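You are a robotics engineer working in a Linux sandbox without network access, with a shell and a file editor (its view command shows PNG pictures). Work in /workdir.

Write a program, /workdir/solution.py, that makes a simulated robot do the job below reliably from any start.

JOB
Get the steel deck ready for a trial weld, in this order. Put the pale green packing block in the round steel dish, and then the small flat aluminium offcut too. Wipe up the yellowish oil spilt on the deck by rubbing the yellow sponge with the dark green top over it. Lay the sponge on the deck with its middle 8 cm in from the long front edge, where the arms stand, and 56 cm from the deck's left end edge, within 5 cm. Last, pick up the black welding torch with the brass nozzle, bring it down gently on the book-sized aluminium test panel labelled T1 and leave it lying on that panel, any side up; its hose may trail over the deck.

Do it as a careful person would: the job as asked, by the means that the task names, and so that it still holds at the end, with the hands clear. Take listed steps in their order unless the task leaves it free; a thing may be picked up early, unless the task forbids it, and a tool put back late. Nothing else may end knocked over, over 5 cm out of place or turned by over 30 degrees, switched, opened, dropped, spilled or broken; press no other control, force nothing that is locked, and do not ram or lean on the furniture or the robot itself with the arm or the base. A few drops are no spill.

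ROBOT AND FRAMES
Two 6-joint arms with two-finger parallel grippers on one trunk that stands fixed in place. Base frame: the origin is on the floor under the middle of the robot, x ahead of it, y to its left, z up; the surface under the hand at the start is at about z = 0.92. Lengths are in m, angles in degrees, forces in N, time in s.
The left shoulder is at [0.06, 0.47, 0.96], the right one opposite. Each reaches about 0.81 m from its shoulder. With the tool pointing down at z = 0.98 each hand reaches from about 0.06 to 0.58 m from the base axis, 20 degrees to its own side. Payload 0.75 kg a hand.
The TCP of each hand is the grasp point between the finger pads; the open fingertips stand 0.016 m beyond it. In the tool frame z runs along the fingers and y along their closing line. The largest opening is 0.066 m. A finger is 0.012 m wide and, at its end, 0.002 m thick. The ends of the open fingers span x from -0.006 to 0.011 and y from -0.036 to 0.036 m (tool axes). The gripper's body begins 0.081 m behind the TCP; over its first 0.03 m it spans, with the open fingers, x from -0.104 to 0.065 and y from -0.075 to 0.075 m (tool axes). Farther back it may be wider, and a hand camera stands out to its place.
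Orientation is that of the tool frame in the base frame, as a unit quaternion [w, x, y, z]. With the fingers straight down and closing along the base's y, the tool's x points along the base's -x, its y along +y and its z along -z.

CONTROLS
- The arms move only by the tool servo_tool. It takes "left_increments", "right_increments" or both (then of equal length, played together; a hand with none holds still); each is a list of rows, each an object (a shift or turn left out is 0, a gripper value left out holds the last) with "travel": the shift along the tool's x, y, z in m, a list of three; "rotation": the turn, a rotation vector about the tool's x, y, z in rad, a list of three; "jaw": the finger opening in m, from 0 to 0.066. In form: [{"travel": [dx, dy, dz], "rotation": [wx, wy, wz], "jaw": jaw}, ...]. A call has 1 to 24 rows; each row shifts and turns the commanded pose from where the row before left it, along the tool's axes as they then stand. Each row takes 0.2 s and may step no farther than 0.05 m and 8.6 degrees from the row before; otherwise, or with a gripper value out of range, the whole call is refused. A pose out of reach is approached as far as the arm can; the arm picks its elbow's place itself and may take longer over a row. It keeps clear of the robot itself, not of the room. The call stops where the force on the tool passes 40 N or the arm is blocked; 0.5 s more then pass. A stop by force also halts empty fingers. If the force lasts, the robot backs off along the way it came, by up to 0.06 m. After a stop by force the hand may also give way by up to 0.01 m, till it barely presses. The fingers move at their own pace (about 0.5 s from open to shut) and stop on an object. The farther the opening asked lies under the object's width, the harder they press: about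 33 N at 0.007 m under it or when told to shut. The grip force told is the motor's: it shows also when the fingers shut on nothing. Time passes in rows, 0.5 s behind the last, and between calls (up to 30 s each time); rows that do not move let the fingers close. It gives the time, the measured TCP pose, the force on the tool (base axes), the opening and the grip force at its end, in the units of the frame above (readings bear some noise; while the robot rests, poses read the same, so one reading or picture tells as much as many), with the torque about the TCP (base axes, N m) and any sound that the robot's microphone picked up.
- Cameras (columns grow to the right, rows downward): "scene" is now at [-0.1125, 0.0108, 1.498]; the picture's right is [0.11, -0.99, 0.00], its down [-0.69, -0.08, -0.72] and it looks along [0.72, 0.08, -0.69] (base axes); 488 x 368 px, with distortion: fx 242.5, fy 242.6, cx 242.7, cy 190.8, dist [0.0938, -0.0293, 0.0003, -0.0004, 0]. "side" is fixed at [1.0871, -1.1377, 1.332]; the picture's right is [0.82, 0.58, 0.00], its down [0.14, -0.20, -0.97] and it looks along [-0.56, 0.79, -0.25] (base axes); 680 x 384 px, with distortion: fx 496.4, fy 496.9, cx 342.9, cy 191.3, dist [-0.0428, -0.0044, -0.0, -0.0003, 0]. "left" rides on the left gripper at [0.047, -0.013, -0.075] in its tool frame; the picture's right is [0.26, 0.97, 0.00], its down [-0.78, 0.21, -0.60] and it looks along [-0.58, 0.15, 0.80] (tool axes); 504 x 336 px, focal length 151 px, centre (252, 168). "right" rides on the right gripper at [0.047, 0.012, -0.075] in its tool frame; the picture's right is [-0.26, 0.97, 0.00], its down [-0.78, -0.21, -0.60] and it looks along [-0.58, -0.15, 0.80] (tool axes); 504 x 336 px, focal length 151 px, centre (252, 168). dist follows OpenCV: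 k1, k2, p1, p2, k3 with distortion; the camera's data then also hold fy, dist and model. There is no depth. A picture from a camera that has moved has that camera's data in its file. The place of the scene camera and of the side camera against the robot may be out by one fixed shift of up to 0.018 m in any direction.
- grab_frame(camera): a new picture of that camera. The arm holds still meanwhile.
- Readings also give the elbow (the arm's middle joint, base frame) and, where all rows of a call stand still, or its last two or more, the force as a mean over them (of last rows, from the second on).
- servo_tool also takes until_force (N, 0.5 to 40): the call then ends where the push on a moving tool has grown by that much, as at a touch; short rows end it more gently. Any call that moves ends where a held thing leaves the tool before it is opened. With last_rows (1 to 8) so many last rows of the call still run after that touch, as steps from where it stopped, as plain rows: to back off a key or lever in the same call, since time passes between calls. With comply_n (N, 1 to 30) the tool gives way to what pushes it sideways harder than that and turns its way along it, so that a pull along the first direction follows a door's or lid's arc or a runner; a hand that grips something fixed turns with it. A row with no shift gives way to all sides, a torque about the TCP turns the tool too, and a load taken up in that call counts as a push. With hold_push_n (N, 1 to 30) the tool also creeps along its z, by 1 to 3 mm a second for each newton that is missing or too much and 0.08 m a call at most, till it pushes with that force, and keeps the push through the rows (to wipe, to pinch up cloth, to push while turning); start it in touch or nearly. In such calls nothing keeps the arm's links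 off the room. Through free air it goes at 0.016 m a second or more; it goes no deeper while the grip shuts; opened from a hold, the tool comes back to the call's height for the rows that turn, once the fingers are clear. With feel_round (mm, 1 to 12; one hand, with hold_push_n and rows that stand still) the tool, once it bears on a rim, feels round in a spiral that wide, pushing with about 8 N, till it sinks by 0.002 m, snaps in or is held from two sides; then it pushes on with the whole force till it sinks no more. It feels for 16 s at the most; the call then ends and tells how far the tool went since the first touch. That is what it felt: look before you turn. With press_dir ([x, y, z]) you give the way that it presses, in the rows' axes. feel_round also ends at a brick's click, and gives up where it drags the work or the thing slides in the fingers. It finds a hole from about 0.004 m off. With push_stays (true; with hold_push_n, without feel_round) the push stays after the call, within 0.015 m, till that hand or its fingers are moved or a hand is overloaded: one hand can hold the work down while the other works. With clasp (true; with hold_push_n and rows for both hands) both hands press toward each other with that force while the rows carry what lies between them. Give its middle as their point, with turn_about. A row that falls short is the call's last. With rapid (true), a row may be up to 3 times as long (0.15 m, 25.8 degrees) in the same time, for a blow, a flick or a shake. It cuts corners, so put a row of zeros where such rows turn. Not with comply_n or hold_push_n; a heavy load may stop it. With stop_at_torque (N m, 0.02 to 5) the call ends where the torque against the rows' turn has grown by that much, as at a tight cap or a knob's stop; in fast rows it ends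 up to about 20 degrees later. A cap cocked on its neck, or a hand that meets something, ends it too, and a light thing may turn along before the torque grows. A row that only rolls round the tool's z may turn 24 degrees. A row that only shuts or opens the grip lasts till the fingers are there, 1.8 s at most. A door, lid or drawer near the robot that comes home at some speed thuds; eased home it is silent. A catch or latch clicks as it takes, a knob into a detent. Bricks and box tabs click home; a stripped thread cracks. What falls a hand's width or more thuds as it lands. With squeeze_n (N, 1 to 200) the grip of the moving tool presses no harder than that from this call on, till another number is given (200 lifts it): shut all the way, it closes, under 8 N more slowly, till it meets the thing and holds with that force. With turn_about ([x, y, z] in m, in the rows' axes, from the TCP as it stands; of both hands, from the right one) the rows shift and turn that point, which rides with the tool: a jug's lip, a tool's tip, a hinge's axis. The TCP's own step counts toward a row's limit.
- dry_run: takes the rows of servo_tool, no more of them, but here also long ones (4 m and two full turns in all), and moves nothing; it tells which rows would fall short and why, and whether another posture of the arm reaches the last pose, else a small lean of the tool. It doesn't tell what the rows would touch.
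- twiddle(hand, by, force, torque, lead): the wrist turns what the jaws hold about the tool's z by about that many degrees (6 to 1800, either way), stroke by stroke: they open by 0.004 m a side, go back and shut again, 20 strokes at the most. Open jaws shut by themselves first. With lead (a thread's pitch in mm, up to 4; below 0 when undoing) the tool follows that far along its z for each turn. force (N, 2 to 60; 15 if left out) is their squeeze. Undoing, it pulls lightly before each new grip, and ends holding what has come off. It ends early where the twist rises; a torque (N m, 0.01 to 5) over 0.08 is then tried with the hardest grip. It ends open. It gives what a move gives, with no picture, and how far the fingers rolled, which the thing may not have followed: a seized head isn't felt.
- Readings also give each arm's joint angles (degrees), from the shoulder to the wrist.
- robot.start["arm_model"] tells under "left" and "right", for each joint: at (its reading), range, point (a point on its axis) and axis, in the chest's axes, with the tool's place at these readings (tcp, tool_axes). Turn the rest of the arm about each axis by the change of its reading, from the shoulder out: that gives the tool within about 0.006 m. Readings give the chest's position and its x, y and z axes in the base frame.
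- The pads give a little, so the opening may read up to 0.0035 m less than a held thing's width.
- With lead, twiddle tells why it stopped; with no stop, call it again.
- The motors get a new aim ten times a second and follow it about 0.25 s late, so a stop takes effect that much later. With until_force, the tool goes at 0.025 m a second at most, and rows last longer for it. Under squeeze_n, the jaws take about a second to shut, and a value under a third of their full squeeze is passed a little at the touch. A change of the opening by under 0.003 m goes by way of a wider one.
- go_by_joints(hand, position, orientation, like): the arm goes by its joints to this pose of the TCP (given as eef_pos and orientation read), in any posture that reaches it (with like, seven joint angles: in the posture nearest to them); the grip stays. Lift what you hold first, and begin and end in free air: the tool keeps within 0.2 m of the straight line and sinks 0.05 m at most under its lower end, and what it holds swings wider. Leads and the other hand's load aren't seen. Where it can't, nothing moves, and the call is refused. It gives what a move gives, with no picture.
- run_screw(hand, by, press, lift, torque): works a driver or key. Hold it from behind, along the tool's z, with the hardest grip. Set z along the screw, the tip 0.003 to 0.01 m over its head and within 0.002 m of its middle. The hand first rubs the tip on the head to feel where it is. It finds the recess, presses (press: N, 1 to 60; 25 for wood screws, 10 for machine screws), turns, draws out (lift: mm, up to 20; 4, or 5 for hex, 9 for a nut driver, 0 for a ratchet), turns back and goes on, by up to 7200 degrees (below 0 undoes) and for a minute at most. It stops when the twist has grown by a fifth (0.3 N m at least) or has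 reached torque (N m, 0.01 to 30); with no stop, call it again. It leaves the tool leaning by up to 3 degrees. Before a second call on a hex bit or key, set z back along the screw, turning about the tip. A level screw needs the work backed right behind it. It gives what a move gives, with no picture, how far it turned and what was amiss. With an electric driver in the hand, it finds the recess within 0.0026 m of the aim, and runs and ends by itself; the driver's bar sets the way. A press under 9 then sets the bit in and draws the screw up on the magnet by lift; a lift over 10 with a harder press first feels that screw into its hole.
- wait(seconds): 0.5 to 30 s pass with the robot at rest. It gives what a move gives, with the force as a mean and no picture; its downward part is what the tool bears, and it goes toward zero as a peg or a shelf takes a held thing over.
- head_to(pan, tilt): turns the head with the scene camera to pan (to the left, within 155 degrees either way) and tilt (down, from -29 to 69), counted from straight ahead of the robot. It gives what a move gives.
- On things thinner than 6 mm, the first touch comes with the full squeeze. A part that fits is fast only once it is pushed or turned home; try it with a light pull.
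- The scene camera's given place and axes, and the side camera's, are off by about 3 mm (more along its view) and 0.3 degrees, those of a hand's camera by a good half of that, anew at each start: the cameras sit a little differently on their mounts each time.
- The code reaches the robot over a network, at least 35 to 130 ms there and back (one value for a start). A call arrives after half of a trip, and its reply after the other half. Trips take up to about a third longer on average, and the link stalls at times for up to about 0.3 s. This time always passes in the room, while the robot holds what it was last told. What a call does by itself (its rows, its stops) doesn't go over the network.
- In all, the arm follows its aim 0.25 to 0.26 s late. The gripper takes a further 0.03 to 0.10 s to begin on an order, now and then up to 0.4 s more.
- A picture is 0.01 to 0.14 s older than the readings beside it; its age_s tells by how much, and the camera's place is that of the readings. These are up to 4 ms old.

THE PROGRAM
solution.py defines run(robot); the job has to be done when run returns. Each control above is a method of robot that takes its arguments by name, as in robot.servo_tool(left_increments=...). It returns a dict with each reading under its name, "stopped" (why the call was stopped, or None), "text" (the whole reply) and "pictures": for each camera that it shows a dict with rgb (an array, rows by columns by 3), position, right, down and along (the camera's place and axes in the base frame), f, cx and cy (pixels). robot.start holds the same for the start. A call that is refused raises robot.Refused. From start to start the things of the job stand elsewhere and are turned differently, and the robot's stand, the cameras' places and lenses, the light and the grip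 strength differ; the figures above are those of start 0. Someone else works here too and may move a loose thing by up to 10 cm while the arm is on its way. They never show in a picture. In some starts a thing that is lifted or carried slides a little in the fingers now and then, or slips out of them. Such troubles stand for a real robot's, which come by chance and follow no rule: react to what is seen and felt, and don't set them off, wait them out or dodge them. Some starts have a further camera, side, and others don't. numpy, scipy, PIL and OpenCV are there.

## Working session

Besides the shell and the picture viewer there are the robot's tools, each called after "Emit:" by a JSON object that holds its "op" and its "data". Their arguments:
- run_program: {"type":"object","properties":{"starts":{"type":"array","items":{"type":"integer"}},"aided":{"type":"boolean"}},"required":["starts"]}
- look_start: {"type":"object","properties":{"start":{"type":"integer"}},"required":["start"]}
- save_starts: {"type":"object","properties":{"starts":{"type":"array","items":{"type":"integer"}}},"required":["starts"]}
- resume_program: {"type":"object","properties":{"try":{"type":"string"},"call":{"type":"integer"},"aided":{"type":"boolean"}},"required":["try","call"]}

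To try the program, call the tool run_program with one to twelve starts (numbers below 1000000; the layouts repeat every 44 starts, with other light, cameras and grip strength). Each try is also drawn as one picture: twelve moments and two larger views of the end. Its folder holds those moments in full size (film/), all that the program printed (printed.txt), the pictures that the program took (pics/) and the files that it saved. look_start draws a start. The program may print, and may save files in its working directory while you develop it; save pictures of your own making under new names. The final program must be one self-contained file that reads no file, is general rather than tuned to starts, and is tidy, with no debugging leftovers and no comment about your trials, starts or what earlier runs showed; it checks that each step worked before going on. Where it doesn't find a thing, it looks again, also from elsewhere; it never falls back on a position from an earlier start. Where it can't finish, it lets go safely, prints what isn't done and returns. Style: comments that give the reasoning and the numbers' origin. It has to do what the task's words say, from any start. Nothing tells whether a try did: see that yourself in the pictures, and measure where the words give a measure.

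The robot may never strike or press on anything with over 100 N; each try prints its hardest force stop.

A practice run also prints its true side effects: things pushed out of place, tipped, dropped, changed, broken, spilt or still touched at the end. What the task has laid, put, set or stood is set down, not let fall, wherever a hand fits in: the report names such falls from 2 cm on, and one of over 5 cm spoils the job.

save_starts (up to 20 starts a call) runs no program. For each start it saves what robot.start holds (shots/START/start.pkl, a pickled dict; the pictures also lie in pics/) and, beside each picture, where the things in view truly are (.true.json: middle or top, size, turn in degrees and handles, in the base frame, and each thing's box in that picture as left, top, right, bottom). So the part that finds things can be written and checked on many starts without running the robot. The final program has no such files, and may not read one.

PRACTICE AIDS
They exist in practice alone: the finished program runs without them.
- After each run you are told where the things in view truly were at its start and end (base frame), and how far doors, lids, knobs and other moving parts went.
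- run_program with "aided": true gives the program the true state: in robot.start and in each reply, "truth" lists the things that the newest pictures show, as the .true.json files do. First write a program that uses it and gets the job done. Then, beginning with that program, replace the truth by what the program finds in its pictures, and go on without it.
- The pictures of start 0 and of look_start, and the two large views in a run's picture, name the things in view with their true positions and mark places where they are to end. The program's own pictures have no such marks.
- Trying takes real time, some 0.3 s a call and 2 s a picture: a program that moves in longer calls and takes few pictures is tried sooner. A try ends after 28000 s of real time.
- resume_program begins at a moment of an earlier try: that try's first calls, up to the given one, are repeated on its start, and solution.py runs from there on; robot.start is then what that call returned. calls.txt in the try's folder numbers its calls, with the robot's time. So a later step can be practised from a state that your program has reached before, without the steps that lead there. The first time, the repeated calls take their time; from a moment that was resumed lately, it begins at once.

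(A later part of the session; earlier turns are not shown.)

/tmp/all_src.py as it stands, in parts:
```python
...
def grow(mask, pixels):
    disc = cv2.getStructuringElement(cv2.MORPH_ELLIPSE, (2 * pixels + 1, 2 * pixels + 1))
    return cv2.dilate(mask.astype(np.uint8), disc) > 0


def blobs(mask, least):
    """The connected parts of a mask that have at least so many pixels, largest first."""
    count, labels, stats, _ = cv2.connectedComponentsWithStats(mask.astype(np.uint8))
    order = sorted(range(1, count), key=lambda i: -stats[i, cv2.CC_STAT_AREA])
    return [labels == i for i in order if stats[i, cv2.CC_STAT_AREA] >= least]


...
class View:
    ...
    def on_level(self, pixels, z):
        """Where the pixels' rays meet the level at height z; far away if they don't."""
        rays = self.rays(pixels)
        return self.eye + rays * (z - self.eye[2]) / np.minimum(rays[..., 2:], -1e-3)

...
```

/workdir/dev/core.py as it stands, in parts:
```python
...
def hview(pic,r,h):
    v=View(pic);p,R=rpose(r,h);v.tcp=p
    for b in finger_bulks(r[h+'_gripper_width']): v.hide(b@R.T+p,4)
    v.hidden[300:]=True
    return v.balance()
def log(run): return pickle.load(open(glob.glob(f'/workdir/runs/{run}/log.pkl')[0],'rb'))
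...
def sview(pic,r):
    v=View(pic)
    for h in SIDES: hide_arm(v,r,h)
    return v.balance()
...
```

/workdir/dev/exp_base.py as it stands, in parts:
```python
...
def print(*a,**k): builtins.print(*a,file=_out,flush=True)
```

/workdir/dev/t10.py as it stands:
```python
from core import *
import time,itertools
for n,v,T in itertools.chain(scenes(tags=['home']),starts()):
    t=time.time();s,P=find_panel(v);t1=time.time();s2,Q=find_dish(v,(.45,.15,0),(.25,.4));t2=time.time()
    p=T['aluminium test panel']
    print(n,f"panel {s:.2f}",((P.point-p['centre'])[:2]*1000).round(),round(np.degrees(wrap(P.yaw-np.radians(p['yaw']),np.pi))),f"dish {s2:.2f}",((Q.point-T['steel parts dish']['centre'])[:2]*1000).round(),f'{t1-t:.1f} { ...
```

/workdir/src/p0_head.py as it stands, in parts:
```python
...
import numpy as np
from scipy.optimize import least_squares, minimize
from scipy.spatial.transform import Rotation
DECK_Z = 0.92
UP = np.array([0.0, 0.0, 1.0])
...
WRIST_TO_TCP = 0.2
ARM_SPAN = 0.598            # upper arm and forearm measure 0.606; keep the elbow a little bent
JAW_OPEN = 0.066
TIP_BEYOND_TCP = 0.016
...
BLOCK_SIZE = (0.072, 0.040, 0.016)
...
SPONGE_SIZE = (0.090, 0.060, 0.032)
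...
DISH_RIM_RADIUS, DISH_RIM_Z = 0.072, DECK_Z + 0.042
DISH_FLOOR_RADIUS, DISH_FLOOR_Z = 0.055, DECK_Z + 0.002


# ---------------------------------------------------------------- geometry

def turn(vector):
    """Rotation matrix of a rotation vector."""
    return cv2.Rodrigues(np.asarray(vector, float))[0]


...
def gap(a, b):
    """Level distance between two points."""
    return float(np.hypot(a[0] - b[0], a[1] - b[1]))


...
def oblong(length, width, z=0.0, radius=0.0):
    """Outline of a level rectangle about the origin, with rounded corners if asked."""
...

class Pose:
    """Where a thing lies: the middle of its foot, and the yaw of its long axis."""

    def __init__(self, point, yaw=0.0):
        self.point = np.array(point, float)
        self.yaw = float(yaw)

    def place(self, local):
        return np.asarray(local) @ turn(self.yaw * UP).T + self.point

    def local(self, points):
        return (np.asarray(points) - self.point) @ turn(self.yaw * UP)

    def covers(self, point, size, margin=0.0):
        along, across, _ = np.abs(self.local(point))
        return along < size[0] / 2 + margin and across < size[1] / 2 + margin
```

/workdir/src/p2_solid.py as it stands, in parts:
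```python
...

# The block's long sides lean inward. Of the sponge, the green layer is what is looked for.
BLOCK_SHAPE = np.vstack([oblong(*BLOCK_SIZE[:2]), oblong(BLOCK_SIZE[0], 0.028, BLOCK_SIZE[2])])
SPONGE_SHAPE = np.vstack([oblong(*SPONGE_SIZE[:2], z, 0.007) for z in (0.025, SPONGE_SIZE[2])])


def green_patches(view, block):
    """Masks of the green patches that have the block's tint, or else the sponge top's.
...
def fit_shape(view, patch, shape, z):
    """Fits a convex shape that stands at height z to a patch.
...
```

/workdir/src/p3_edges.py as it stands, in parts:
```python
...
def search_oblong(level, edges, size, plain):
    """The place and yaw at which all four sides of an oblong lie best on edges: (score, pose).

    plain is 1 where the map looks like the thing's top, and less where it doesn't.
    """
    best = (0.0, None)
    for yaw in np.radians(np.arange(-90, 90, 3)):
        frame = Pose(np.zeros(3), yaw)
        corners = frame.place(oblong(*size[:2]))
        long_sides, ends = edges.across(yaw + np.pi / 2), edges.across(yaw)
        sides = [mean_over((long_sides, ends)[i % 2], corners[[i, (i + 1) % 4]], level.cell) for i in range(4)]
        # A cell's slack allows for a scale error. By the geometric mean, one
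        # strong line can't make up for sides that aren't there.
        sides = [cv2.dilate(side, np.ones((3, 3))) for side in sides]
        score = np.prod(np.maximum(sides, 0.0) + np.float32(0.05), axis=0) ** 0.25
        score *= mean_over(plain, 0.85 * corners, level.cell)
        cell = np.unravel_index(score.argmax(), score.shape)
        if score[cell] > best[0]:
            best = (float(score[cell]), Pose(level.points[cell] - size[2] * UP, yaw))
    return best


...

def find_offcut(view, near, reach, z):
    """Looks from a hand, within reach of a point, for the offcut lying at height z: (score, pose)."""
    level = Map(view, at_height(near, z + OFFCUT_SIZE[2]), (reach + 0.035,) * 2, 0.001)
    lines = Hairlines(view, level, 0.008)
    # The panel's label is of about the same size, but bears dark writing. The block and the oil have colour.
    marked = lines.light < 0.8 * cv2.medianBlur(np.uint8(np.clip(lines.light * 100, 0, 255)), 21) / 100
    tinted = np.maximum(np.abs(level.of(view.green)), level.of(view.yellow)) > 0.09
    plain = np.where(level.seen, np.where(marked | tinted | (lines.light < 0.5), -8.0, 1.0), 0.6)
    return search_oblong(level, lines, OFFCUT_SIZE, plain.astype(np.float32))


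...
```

```bash
cd /workdir && python3 - <<'EOF'
import re
s=open('src/p0_head.py').read()
s=s.replace("from scipy.optimize import least_squares, minimize","from scipy.optimize import least_squares")
s=s.replace("ARM_SPAN = 0.598            # upper arm and forearm measure 0.606; keep the elbow a little bent\n",
"""# Upper arm and forearm measure 0.606. Near that stretch, friction reads as a
# force that stops the arm, so it works well short of it where it can.
EASY_STRETCH, TRAVEL_STRETCH, FULL_STRETCH = 0.515, 0.55, 0.572
""")
s=s.replace("DISH_FLOOR_RADIUS, DISH_FLOOR_Z = 0.055","DISH_FLOOR_RADIUS, DISH_FLOOR_Z = 0.062")
s=s.replace('''

# ---------------------------------------------------------------- geometry''','''

class Setback(Exception):
    """A step went wrong in a way that a new look and another try may mend."""


# ---------------------------------------------------------------- geometry''')
a=s.index('class Pose:')
s=s[:a]+'''def box(size):
    """Corners of a box that stands on the origin."""
    return np.vstack([oblong(*size[:2]), oblong(*size)])


def lattice(xs, ys, zs=(0.0,)):
    return np.array([(x, y, z) for x in xs for y in ys for z in zs], float)


class Pose:
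    """Where a thing lies: the middle of its foot, the yaw of its long axis, and its size as it lies."""

    def __init__(self, point, yaw=0.0, size=None):
        self.point = np.array(point, float)
        self.yaw = float(yaw)
        self.size = size

    def place(self, local):
        return np.asarray(local) @ turn(self.yaw * UP).T + self.point

    def local(self, points):
        return (np.asarray(points) - self.point) @ turn(self.yaw * UP)

    def inside(self, points):
        """How far inside its outline points lie, seen from above; negative outside."""
        return (np.array(self.size[:2]) / 2 - np.abs(self.local(points)[..., :2])).min(-1)


'''
open('src/p0_head.py','w').write(s)

s=open('src/p2_solid.py').read()
s=s.replace('''# The block's long sides lean inward. Of the sponge, the green layer is what is looked for.
BLOCK_SHAPE = np.vstack([oblong(*BLOCK_SIZE[:2]), oblong(BLOCK_SIZE[0], 0.028, BLOCK_SIZE[2])])
SPONGE_SHAPE = np.vstack([oblong(*SPONGE_SIZE[:2], z, 0.007) for z in (0.025, SPONGE_SIZE[2])])
''','''# The block's long sides lean inward. The sponge is 25 mm of yellow foam under a
# green layer; after a fall it may lie with the foam up, or on its side.
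BLOCK_SHAPE = np.vstack([oblong(*BLOCK_SIZE[:2]), oblong(BLOCK_SIZE[0], 0.028, BLOCK_SIZE[2])])
GREEN_LAYER = np.vstack([oblong(*SPONGE_SIZE[:2], z, 0.007) for z in (0.025, SPONGE_SIZE[2])])
FOAM_UP = np.vstack([oblong(*SPONGE_SIZE[:2], z, 0.007) for z in (0.007, SPONGE_SIZE[2])])
SPONGE_ON_SIDE = (SPONGE_SIZE[0], SPONGE_SIZE[2], SPONGE_SIZE[1])
''')
s+='''def best_fit(view, options, z, near, reach):
    """The best of several (patch, shape, size) that lie within reach of a point: (overlap, pose, hand error)."""
    best = (0.0, None, None)
    for patch, shape, size in options:
        if gap(view.on_level(np.argwhere(patch).mean(0)[::-1], z + size[2] / 2), near) < reach:
            overlap, pose, error = fit_shape(view, patch, shape, z)
            if overlap > best[0]:
                best = (overlap, Pose(pose.point, pose.yaw, size), error)
    return best


def find_block(view, z, near, reach):
    return best_fit(view, [(patch, BLOCK_SHAPE, BLOCK_SIZE) for patch in green_patches(view, True)], z, near, reach)


def find_sponge(view, z, near, reach):
    options = [(patch, GREEN_LAYER, SPONGE_SIZE) for patch in green_patches(view, False)]
    yellowness = view.yellow / np.maximum(view.value, 0.3) * ~view.hidden
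    for patch in blobs((yellowness > 0.3) & (view.green > -0.6 * view.yellow), 40):
        whole = blobs(patch | ((view.green > 0.03) & (yellowness > 0.1) & grow(patch, 30)), 1)[0]
        options += [(patch, FOAM_UP, SPONGE_SIZE)] if patch.sum() > 0.6 * whole.sum() else []
        options += [(whole, box(SPONGE_ON_SIDE), SPONGE_ON_SIDE)]
    return best_fit(view, options, z, near, reach)


'''
open('src/p2_solid.py','w').write(s)

s=open('src/p3_edges.py').read()
s=s.replace("Pose(level.points[cell] - size[2] * UP, yaw))","Pose(level.points[cell] - size[2] * UP, yaw, size))")
s=s.replace("def find_offcut(view, near, reach, z):","def find_offcut(view, z, near, reach):")
open('src/p3_edges.py','w').write(s)
EOF
cat > dev/t19.py <<'EOF'
from core import *
import time
for f in sorted(glob.glob('/workdir/runs/*/log.pkl')):
    f=f.split('/')[-2]
    for i,e in enumerate(log(f)):
        if e['tag'] not in('home','end','laid','dragged','s1','s2','splook','wiped','drag'): continue
        v=sview(e['pic'],e['r']) if e['cam']=='scene' else hview(e['pic'],e['r'],e['cam']);T=e['truth'];c=np.array(T['sponge']['centre'])
        t=time.time();s,p,err=find_sponge(v,DECK_Z,(.45,0),.7);t=time.time()-t
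        print(f,i,e['tag'],'z',c[2],round(s,2),p and (((p.point-c)[:2]*1000).round().tolist(),p.size[1]),round(t,1))
EOF
cd dev; python3 t19.py; python3 t10.py 2>&1 | tail -60 | cut -c1-150 | head -12
```

```text
005_start19 0 home z 0.936 0.95 ([3.0, -2.0], 0.06) 0.1
005_start19 16 s1 z 0.936 0.99 ([-1.0, 1.0], 0.06) 0.1
005_start19 17 s2 z 0.936 0.99 ([-3.0, 1.0], 0.06) 0.1
005_start4 0 home z 0.936 0.95 ([15.0, 5.0], 0.06) 0.2
005_start4 16 s1 z 0.936 0.99 ([1.0, 3.0], 0.06) 0.1
005_start4 17 s2 z 0.936 0.99 ([-1.0, 3.0], 0.06) 0.1
005_start9 0 home z 0.936 0.93 ([14.0, 2.0], 0.06) 0.1
005_start9 16 s1 z 0.936 0.99 ([1.0, 3.0], 0.06) 0.1
005_start9 17 s2 z 0.936 0.98 ([-1.0, 1.0], 0.06) 0.1
006_start4 0 home z 0.936 0.94 ([15.0, 5.0], 0.06) 0.2
006_start4 15 end z 0.936 0.95 ([15.0, 5.0], 0.06) 0.2
007_start19 0 home z 0.936 0.95 ([3.0, -2.0], 0.06) 0.1
007_start19 4 splook z 0.936 0.98 ([-4.0, -3.0], 0.06) 0.1
007_start19 5 splook z 0.936 0.98 ([-5.0, -3.0], 0.06) 0.1
007_start19 6 splook z 0.936 0.98 ([-5.0, -2.0], 0.06) 0.2
007_start19 13 wiped z 0.952 0.86 ([6.0, -5.0], 0.032) 0.1
007_start19 17 wiped z 0.936 0.91 ([-0.0, -4.0], 0.06) 0.1
007_start19 21 wiped z 0.936 0.91 ([-0.0, -4.0], 0.06) 0.1
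007_start19 22 laid z 0.936 0.92 ([-0.0, -4.0], 0.06) 0.1
008_start19 0 home z 0.936 0.95 ([4.0, -2.0], 0.06) 0.1
008_start19 14 splook z 0.936 0.98 ([-4.0, -4.0], 0.06) 0.2
008_start19 15 splook z 0.936 0.98 ([-5.0, -3.0], 0.06) 0.1
008_start19 16 splook z 0.936 0.98 ([-5.0, -2.0], 0.06) 0.2
008_start19 17 splook z 0.936 0.98 ([-5.0, -3.0], 0.06) 0.2
008_start19 18 splook z 0.936 0.98 ([-5.0, -2.0], 0.06) 0.2
008_start19 25 wiped z 1.11 0.69 ([226.0, 185.0], 0.032) 0.1
008_start19 28 wiped z 1.098 0.83 ([134.0, 205.0], 0.032) 0.1
008_start19 31 wiped z 1.077 0.81 ([106.0, 172.0], 0.06) 0.1
008_start19 32 laid z 0.936 0.91 ([2.0, -4.0], 0.06) 0.1
008_start19 43 end z 0.936 0.91 ([2.0, -4.0], 0.06) 0.1
009_start16 0 home z 0.936 0.87 ([19.0, -0.0], 0.06) 0.1
009_start16 1 drag z 0.936 0.97 ([-5.0, 4.0], 0.06) 0.2
009_start16 2 drag z 0.936 0.94 ([-5.0, 3.0], 0.06) 0.2
009_start16 3 drag z 0.953 0.38 ([563.0, 17.0], 0.06) 0.1
009_start16 4 drag z 0.953 0.98 ([-4.0, 5.0], 0.032) 0.1
009_start16 5 dragged z 0.953 0.81 ([12.0, 5.0], 0.06) 0.1
009_start16 25 end z 0.953 0.81 ([12.0, 6.0], 0.06) 0.1
009_start3 0 home z 0.936 0.89 ([15.0, 6.0], 0.06) 0.1
009_start3 1 drag z 0.936 0.97 ([1.0, -7.0], 0.06) 0.1
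009_start3 2 drag z 0.936 0.9 ([20.0, -17.0], 0.06) 0.1
009_start3 3 drag z 0.968 0.0 None 0.0
009_start3 4 drag z 0.968 0.97 ([94.0, 37.0], 0.032) 0.1
009_start3 5 dragged z 0.968 0.83 ([40.0, 1.0], 0.032) 0.1
009_start3 25 end z 0.968 0.83 ([40.0, 1.0], 0.032) 0.1
005_start19:0 panel 0.72 [ 6. -8.] 0 dish 0.52 [-1. -4.] 1.2 0.0
005_start4:0 panel 0.66 [12. -3.] 1 dish 0.49 [7. 2.] 1.3 0.0
005_start9:0 panel 0.61 [ 9. -9.] 0 dish 0.51 [8. 1.] 1.2 0.0
006_start4:0 panel 0.65 [12. -3.] 1 dish 0.48 [7. 2.] 1.3 0.0
007_start19:0 panel 0.72 [ 6. -8.] 0 dish 0.52 [-1. -4.] 1.2 0.0
008_start19:0 panel 0.72 [ 6. -8.] 0 dish 0.52 [-4. -4.] 1.3 0.0
009_start16:0 panel 0.46 [13. -9.] 1 dish 0.52 [ 9. -5.] 1.3 0.0
009_start3:0 panel 0.74 [ 9. -1.] 1 dish 0.49 [1. 2.] 1.3 0.0
0 panel 0.45 [13. -5.] -1 dish 0.58 [10.  1.] 1.3 0.0
1 panel 0.63 [10. -7.] 0 dish 0.59 [10.  5.] 1.3 0.0
2 panel 0.54 [  7. -19.] -1 dish 0.48 [  7. -10.] 1.3 0.0
3 panel 0.75 [ 9. -1.] 1 dish 0.49 [4. 2.] 1.2 0.0
```

```bash
cd /workdir && cat dev/e5.py; sed -n '/splook/,$p' runs/008_start19/out.txt | cut -c1-170 | head -60
```

```text
def tr(robot,n): return robot.truth[n]
def best(v,block): return max((fit_shape(v,p,BLOCK_SHAPE if block else SPONGE_SHAPE,PANEL_Z if block else DECK_Z) for p in green_patches(v,block)),key=lambda r:r[0])
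def run(robot):
    A={h:Arm(robot,h) for h in SIDES}
    def park(a): a.move([.27,SHOULDER[a.side][1],1.15],tool_axes(0))
    def scene(tag): robot.tag=tag; return View(robot.grab_frame(camera='scene')['pictures']['scene']).balance()
    for a in A.values(): park(a)
    robot.head_to(pan=0,tilt=48); scene('home')
    dk=np.array(tr(robot,'steel deck')['top'])
    a=A['right']
    name='packing block'
    for sq,press,stride in [(200,0,.03),(200,.006,.008),(15,0,.008),(8,0,.008)]:
        c=np.array(tr(robot,name)['centre']); b=bearing(c-SHOULDER['right']); yaw=b+wrap(np.radians(tr(robot,name)['yaw'])-b,np.pi)
        a.move(at_height(c,1.03),tool_axes(yaw),JAW_OPEN); a.move(at_height(c,.995)); a.settle(at_height(c,.995)); robot.tag='hover'; o,P,err=best(a.look(),True)
        note('TRIAL',sq,press,stride,o,P.point,np.degrees(P.yaw),np.degrees(err))
        a.move(at_height(P.point,.99),tool_axes(b+wrap(P.yaw-b,np.pi)));a.settle(at_height(P.point,.985))
        a.shift(-.06*UP,.004,until_force=5)
        if press: a.shift(-press*UP)
        a.set_jaw(0,squeeze_n=sq); a.set_jaw(0); a.shift(.035*UP,stride)
        for i in range(3):
            a.reading=robot.wait(seconds=4); note('   hold',a.jaw,a.reading['right_grasp_force'],a.point)
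        robot.tag='held'; a.look(); note(tr(robot,name))
        a.shift(-.06*UP,.004,until_force=5); a.set_jaw(JAW_OPEN,squeeze_n=200); a.shift(.05*UP); a.look()
    for k,(name,jaw) in enumerate([('packing block',.064),('aluminium offcut',.05)]):
        c=np.array(tr(robot,name)['centre']); b=bearing(c-SHOULDER['right']); yaw=b+wrap(np.radians(tr(robot,name)['yaw'])-b,np.pi)
        a.move(at_height(c,1.05),tool_axes(yaw),jaw); a.move(at_height(c,.995)); a.settle(at_height(c,.995))
        a.shift(-.06*UP,.004,until_force=5); a.set_jaw(0); a.shift(.06*UP,.01)
        g=np.array([dk[0]-.3+.08*k,-.7,1.02]); a.move(g,tool_axes(-1.2)); a.move(at_height(g,.975)); a.shift(-.06*UP,.004,until_force=5); a.set_jaw(a.jaw+.015); a.shift(.08*UP)
    park(a)
    # sponge
    v=scene('sp'); P=best(v,False)[1]
    a=A['left']; oil=dk+[-.135,.18,0]; pitch=np.radians(25)
    b=bearing(P.point-SHOULDER['left'])
    for back in (.08,.055,.035,.03,.022):
        yaw=b+wrap(P.yaw-b,np.pi); R=tool_axes(yaw,pitch); g=at_height(P.point,DECK_Z+.028)
        a.move(g-back*R[:,2],R,JAW_OPEN); a.settle(g-back*R[:,2],.001)
        robot.tag='splook'; v=a.look(); o,P,err=best(v,False); a.error+=err
        note('sponge',o,P.point,np.degrees(P.yaw),np.degrees(a.error[:2]),a.error[2],'off',(P.local(a.point+.016*a.axes[:,2]))*1000,a.camera_offsets)
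    g=at_height(P.point,DECK_Z+.028); a.shift(g-a.point,.006); a.settle(g); robot.tag='spat'; a.look(); note(tr(robot,'sponge'))
    for j in (.045,.035,.025,.015):
        a.set_jaw(j); a.look(); note(tr(robot,'sponge'))
        if a.reading['left_grasp_force']>7: break
    a.shift(.05*UP); a.look(); note(tr(robot,'sponge'))
    b=bearing(oil-SHOULDER['left']); R=tool_axes(b,pitch)
    a.move(at_height(oil,1.0),R); a.move(at_height(oil,.97))
    for rep in range(3):
        a.move(at_height(oil,.97)); a.shift(-.05*UP,.004,until_force=4); robot.tag='wipe0'; a.look(); note(tr(robot,'sponge'))
        f=heading(b); l=heading(b+np.pi/2); o=a.aim.copy(); rows=[]
        for u,w in [(0,.04),(0,-.04),(0,.04),(0,-.04),(0,0)]: rows+=a.rows(o+u*f+w*l,a.aim_axes,.02)
        a.play(rows,hold_push_n=4,press_dir=(-UP@a.aim_axes).tolist()); a.aim=a.read_pose()[0]; robot.tag='wipe1'; a.look(); note(tr(robot,'sponge'))
        a.shift(.05*UP); a.move(at_height(oil,1.02)-.12*f); park(a); scene('wiped'); a.move(at_height(oil,1.0),R)
    goal=dk+[-.28,.19,0]; a.move(at_height(goal,1.0),tool_axes(bearing(goal-SHOULDER['left']),pitch)); a.move(at_height(goal,.97)); a.shift(-.05*UP,.004,until_force=4)
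    a.set_jaw(JAW_OPEN); a.shift(-.06*a.axes[:,2]); park(a); scene('laid')
    # torch
    a=A['right']; g=np.array(tr(robot,'welding torch')['handles'][0]); ty=np.radians(-44)
    opts=[(p+1.5*abs(r),p,r) for p in np.radians(np.arange(0,50,5)) for r in np.radians(np.arange(-45,46,5)) if reaches('right',g,tool_axes(ty,p,r),.01)]
    _,p,r=min(opts); note('torch',g,np.degrees([p,r])); R=tool_axes(ty,p,r)
    a.move(g-.1*R[:,2]+.03*UP,R,JAW_OPEN); a.move(g-.06*R[:,2]); a.settle(g-.06*R[:,2]); robot.tag='t0'; a.look()
    a.move(g,stride=.01); a.settle(g); a.look(); a.set_jaw(0); a.look(); note(tr(robot,'welding torch'),tr(robot,'torch trigger'))
    a.shift(.07*UP-.01*heading(0),.01); robot.tag='tl'; a.look(); scene('tl'); note(tr(robot,'welding torch'),tr(robot,'gas nozzle'))
    pan=tr(robot,'aluminium test panel'); chord=np.radians(-33); d=wrap(np.radians(pan['yaw'])-np.radians(-55),np.pi)+np.radians(-55)-chord
    d=np.clip(d,-1.0,.5); R2=turn(d*UP)@R; tgt=at_height(np.array(pan['centre'])+turn(d*UP)@[.066,-.04,0],1.02)
    note('turn',np.degrees(d),tgt,reaches('right',tgt,R2))
    a.move(tgt,R2,stride=.02); robot.tag='tov'; a.look(); scene('tov'); note(tr(robot,'welding torch'),tr(robot,'gas nozzle'))
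    a.shift(-.025*UP,.01); a.shift(-.05*UP,.004,until_force=5); robot.tag='tset'; a.look(); note(tr(robot,'welding torch'),tr(robot,'gas nozzle'))
    a.set_jaw(JAW_OPEN); a.look(); a.shift(-.07*a.axes[:,2],.02); a.look(); park(a); scene('end'); note(tr(robot,'welding torch'),tr(robot,'gas nozzle'))
  #114 PIC 14 left splook
sponge 0.9794 [0.4569 0.15   0.92  ] -0.4512 [ 0.0182 -2.8007] -0.0041 off [-18.144    0.0238  81.7355] [np.float64(-0.0015364187971623304)]
  #115 177.5 l n=1  [0.4355, 0.1506, 1.0098] F[2.2, -3.0, 6.7] w=0.066 g=0.1 
  #116 178.3 l n=1  [0.435, 0.1511, 1.0031] F[3.6, -2.5, 7.0] w=0.066 g=0.2 
  #117 179.1 l n=1  [0.4342, 0.1508, 1.0008] F[3.9, -2.4, 7.3] w=0.066 g=0.0 
  #118 179.8 l n=1  [0.4335, 0.1502, 1.0002] F[3.6, -1.8, 6.6] w=0.066 g=0.0 
  #119 PIC 15 left splook
sponge 0.9785 [0.4563 0.1505 0.92  ] -0.3355 [ 0.2318 -2.569 ] -0.0034 off [-16.2081  -0.4989  62.2166] [np.float64(-0.0015364187971623304), np.float64(-0.001446442049248
  #120 180.8 l n=1  [0.4433, 0.1518, 0.9903] F[1.1, -3.2, 6.4] w=0.066 g=0.0 
  #121 181.6 l n=1  [0.4427, 0.152, 0.9834] F[3.0, -3.0, 7.1] w=0.066 g=0.1 
  #122 182.4 l n=1  [0.4418, 0.1511, 0.9826] F[2.7, -2.1, 8.2] w=0.066 g=0.0 
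  #123 PIC 16 left splook
sponge 0.9765 [0.4561 0.151  0.92  ] -0.3436 [ 0.1758 -2.2679] -0.0023 off [-7.7691 -0.1682 45.6961] [np.float64(-0.0015364187971623304), np.float64(-0.001446442049248986
  #124 183.3 l n=1  [0.4437, 0.1514, 0.9814] F[0.1, -1.9, 5.4] w=0.066 g=0.1 
  #125 184.1 l n=1  [0.4437, 0.1515, 0.9794] F[2.4, -3.3, 7.8] w=0.066 g=0.0 
  #126 184.9 l n=1  [0.4439, 0.1513, 0.9785] F[3.3, -2.5, 7.3] w=0.066 g=0.1 
  #127 185.7 l n=1  [0.4439, 0.1512, 0.9778] F[3.1, -2.0, 7.0] w=0.066 g=0.1 
  #128 PIC 17 left splook
sponge 0.9792 [0.4557 0.1509 0.92  ] 179.9327 [ 0.037 -2.305] -0.002 off [ 5.128  -0.0665 41.3011] [np.float64(-0.0015364187971623304), np.float64(-0.001446442049248986),
  #129 186.6 l n=1  [0.4453, 0.1526, 0.9724] F[-7.9, 6.4, 0.3] w=0.066 g=0.1 
  #130 187.4 l n=1  [0.4462, 0.1525, 0.9688] F[-12.2, 10.4, -1.7] w=0.066 g=0.0 
  #131 188.2 l n=1  [0.4465, 0.1519, 0.9696] F[-13.7, 13.7, -3.6] w=0.066 g=0.1 
  #132 189.0 l n=1  [0.4473, 0.1513, 0.9692] F[-12.7, 14.9, -4.0] w=0.066 g=0.0 
  #133 PIC 18 left splook
sponge 0.9809 [0.456  0.1512 0.92  ] -0.2332 [-0.0067 -2.0427] -0.0015 off [-2.1908  0.0199 33.0449] [np.float64(-0.0015364187971623304), np.float64(-0.001446442049248986
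  #134 190.6 l n=4  [0.4552, 0.1477, 0.9542] F[-1.1, 0.7, 4.6] w=0.066 g=0.1 
  #135 191.4 l n=1  [0.4564, 0.149, 0.9508] F[2.9, -4.9, 6.3] w=0.066 g=0.0 
  #136 192.2 l n=1  [0.4564, 0.1507, 0.9482] F[3.6, -4.6, 7.0] w=0.066 g=0.0 
  #137 PIC 19 left spat
{'name': 'sponge', 'centre': [0.463, 0.15, 0.936], 'corners': [[0.507, 0.119, 0.923], [0.508, 0.179, 0.923], [0.419, 0.181, 0.949], [0.417, 0.121, 0.923]], 'top_z': 0.952
  #138 193.4 l n=1  [0.4572, 0.151, 0.9473] F[5.6, -6.9, 8.8] w=0.0457 g=5.9 
  #139 PIC 20 left spat
{'name': 'sponge', 'centre': [0.463, 0.15, 0.936], 'corners': [[0.506, 0.119, 0.923], [0.508, 0.18, 0.923], [0.42, 0.181, 0.923], [0.419, 0.12, 0.923]], 'top_z': 0.952}
  #140 195.0 l n=1  [0.4572, 0.1516, 0.9472] F[0.6, -0.8, 2.5] w=0.0374 g=7.4 
  #141 PIC 21 left spat
{'name': 'sponge', 'centre': [0.463, 0.151, 0.936], 'corners': [[0.506, 0.119, 0.924], [0.507, 0.181, 0.949], [0.421, 0.182, 0.924], [0.42, 0.12, 0.924]], 'top_z': 0.952}
  #142 196.6 l n=2  [0.4565, 0.1539, 0.9809] F[5.0, -4.7, -4.5] w=0.0362 g=7.2 
  #143 PIC 22 left spat
{'name': 'sponge', 'centre': [0.462, 0.154, 0.966], 'corners': [[0.505, 0.123, 0.977], [0.506, 0.185, 0.953], [0.421, 0.186, 0.956], [0.42, 0.122, 0.954]], 'top_z': 0.985
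  #144 198.7 l n=7  [0.4363, -0.0137, 1.0059] F[-18.3, 23.6, -8.6] w=0.036 g=6.9 
  #145 199.5 l n=1  [0.4364, -0.0178, 0.9777] F[8.6, -8.8, 6.5] w=0.036 g=7.0 
  #146 200.3 l n=1  [0.4359, -0.0177, 0.9749] F[8.8, -11.1, 6.1] w=0.036 g=6.9 
  #147 201.4 l n=13 {'until_force': 4} [0.4355, -0.0167, 0.9734] F[-13.6, 18.5, -7.7] w=0.036 g=7.4 
  #148 PIC 23 left wipe0
{'name': 'sponge', 'centre': [0.439, -0.021, 0.957], 'corners': [[0.489, -0.039, 0.969], [0.439, 0.031, 0.945], [0.388, -0.008, 0.945], [0.438, -0.074, 0.945]], 'top_z': 
  #149 206.5 l n=21 {'hold_push_n': 4, 'press_dir': [0.4026316023354428, 0.028234938694509937, 0.9149265440666322]} [0.4288, -0.0285, 0.9453] F[6.3, -14.9, 11.6] w=0.0364
  #150 PIC 24 left wipe1
{'name': 'sponge', 'centre': [0.43, -0.034, 0.936], 'corners': [[0.482, -0.051, 0.949], [0.429, 0.018, 0.935], [0.38, -0.018, 0.924], [0.43, -0.087, 0.925]], 'top_z': 0.9
  #151 207.5 l n=2  [0.4319, -0.0211, 0.9808] F[-16.7, 20.6, -7.5] w=0.0362 g=8.1 
  #152 208.9 l n=4  [0.3697, 0.0817, 0.9983] F[12.5, -16.4, 2.7] w=0.036 g=7.0 
  #153 211.7 l n=11  [0.2786, 0.4807, 1.1272] F[0.3, -0.3, -9.7] w=0.0362 g=7.0 
  #154 PIC 25 scene wiped
  #155 215.2 l n=14  [0.4417, -0.0077, 0.9915] F[-18.2, 21.6, -7.2] w=0.0362 g=7.3 
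  #156 216.0 l n=1  [0.4436, -0.0108, 0.9683] F[4.0, -4.9, 5.9] w=0.0362 g=7.5 
  #157 218.2 l n=13 {'until_force': 4} [0.4437, -0.0128, 0.9486] F[-4.6, 4.3, -2.8] w=0.0364 g=7.9 
  #158 PIC 26 left wipe0
{'name': 'sponge', 'centre': [0.447, -0.017, 0.936], 'corners': [[0.498, -0.034, 0.949], [0.446, 0.035, 0.924], [0.397, -0.003, 0.923], [0.447, -0.07, 0.924]], 'top_z': 0
  #159 223.1 l n=21 {'hold_push_n': 4, 'press_dir': [0.4026316023354428, 0.028234938694509937, 0.9149265440666322]} [0.4377, -0.0235, 0.9421] F[0.6, -10.3, 8.1] w=0.0364 
  #160 PIC 27 left wipe1
{'name': 'sponge', 'centre': [0.44, -0.03, 0.936], 'corners': [[0.491, -0.046, 0.949], [0.439, 0.022, 0.945], [0.39, -0.014, 0.923], [0.441, -0.083, 0.925]], 'top_z': 0.9
```

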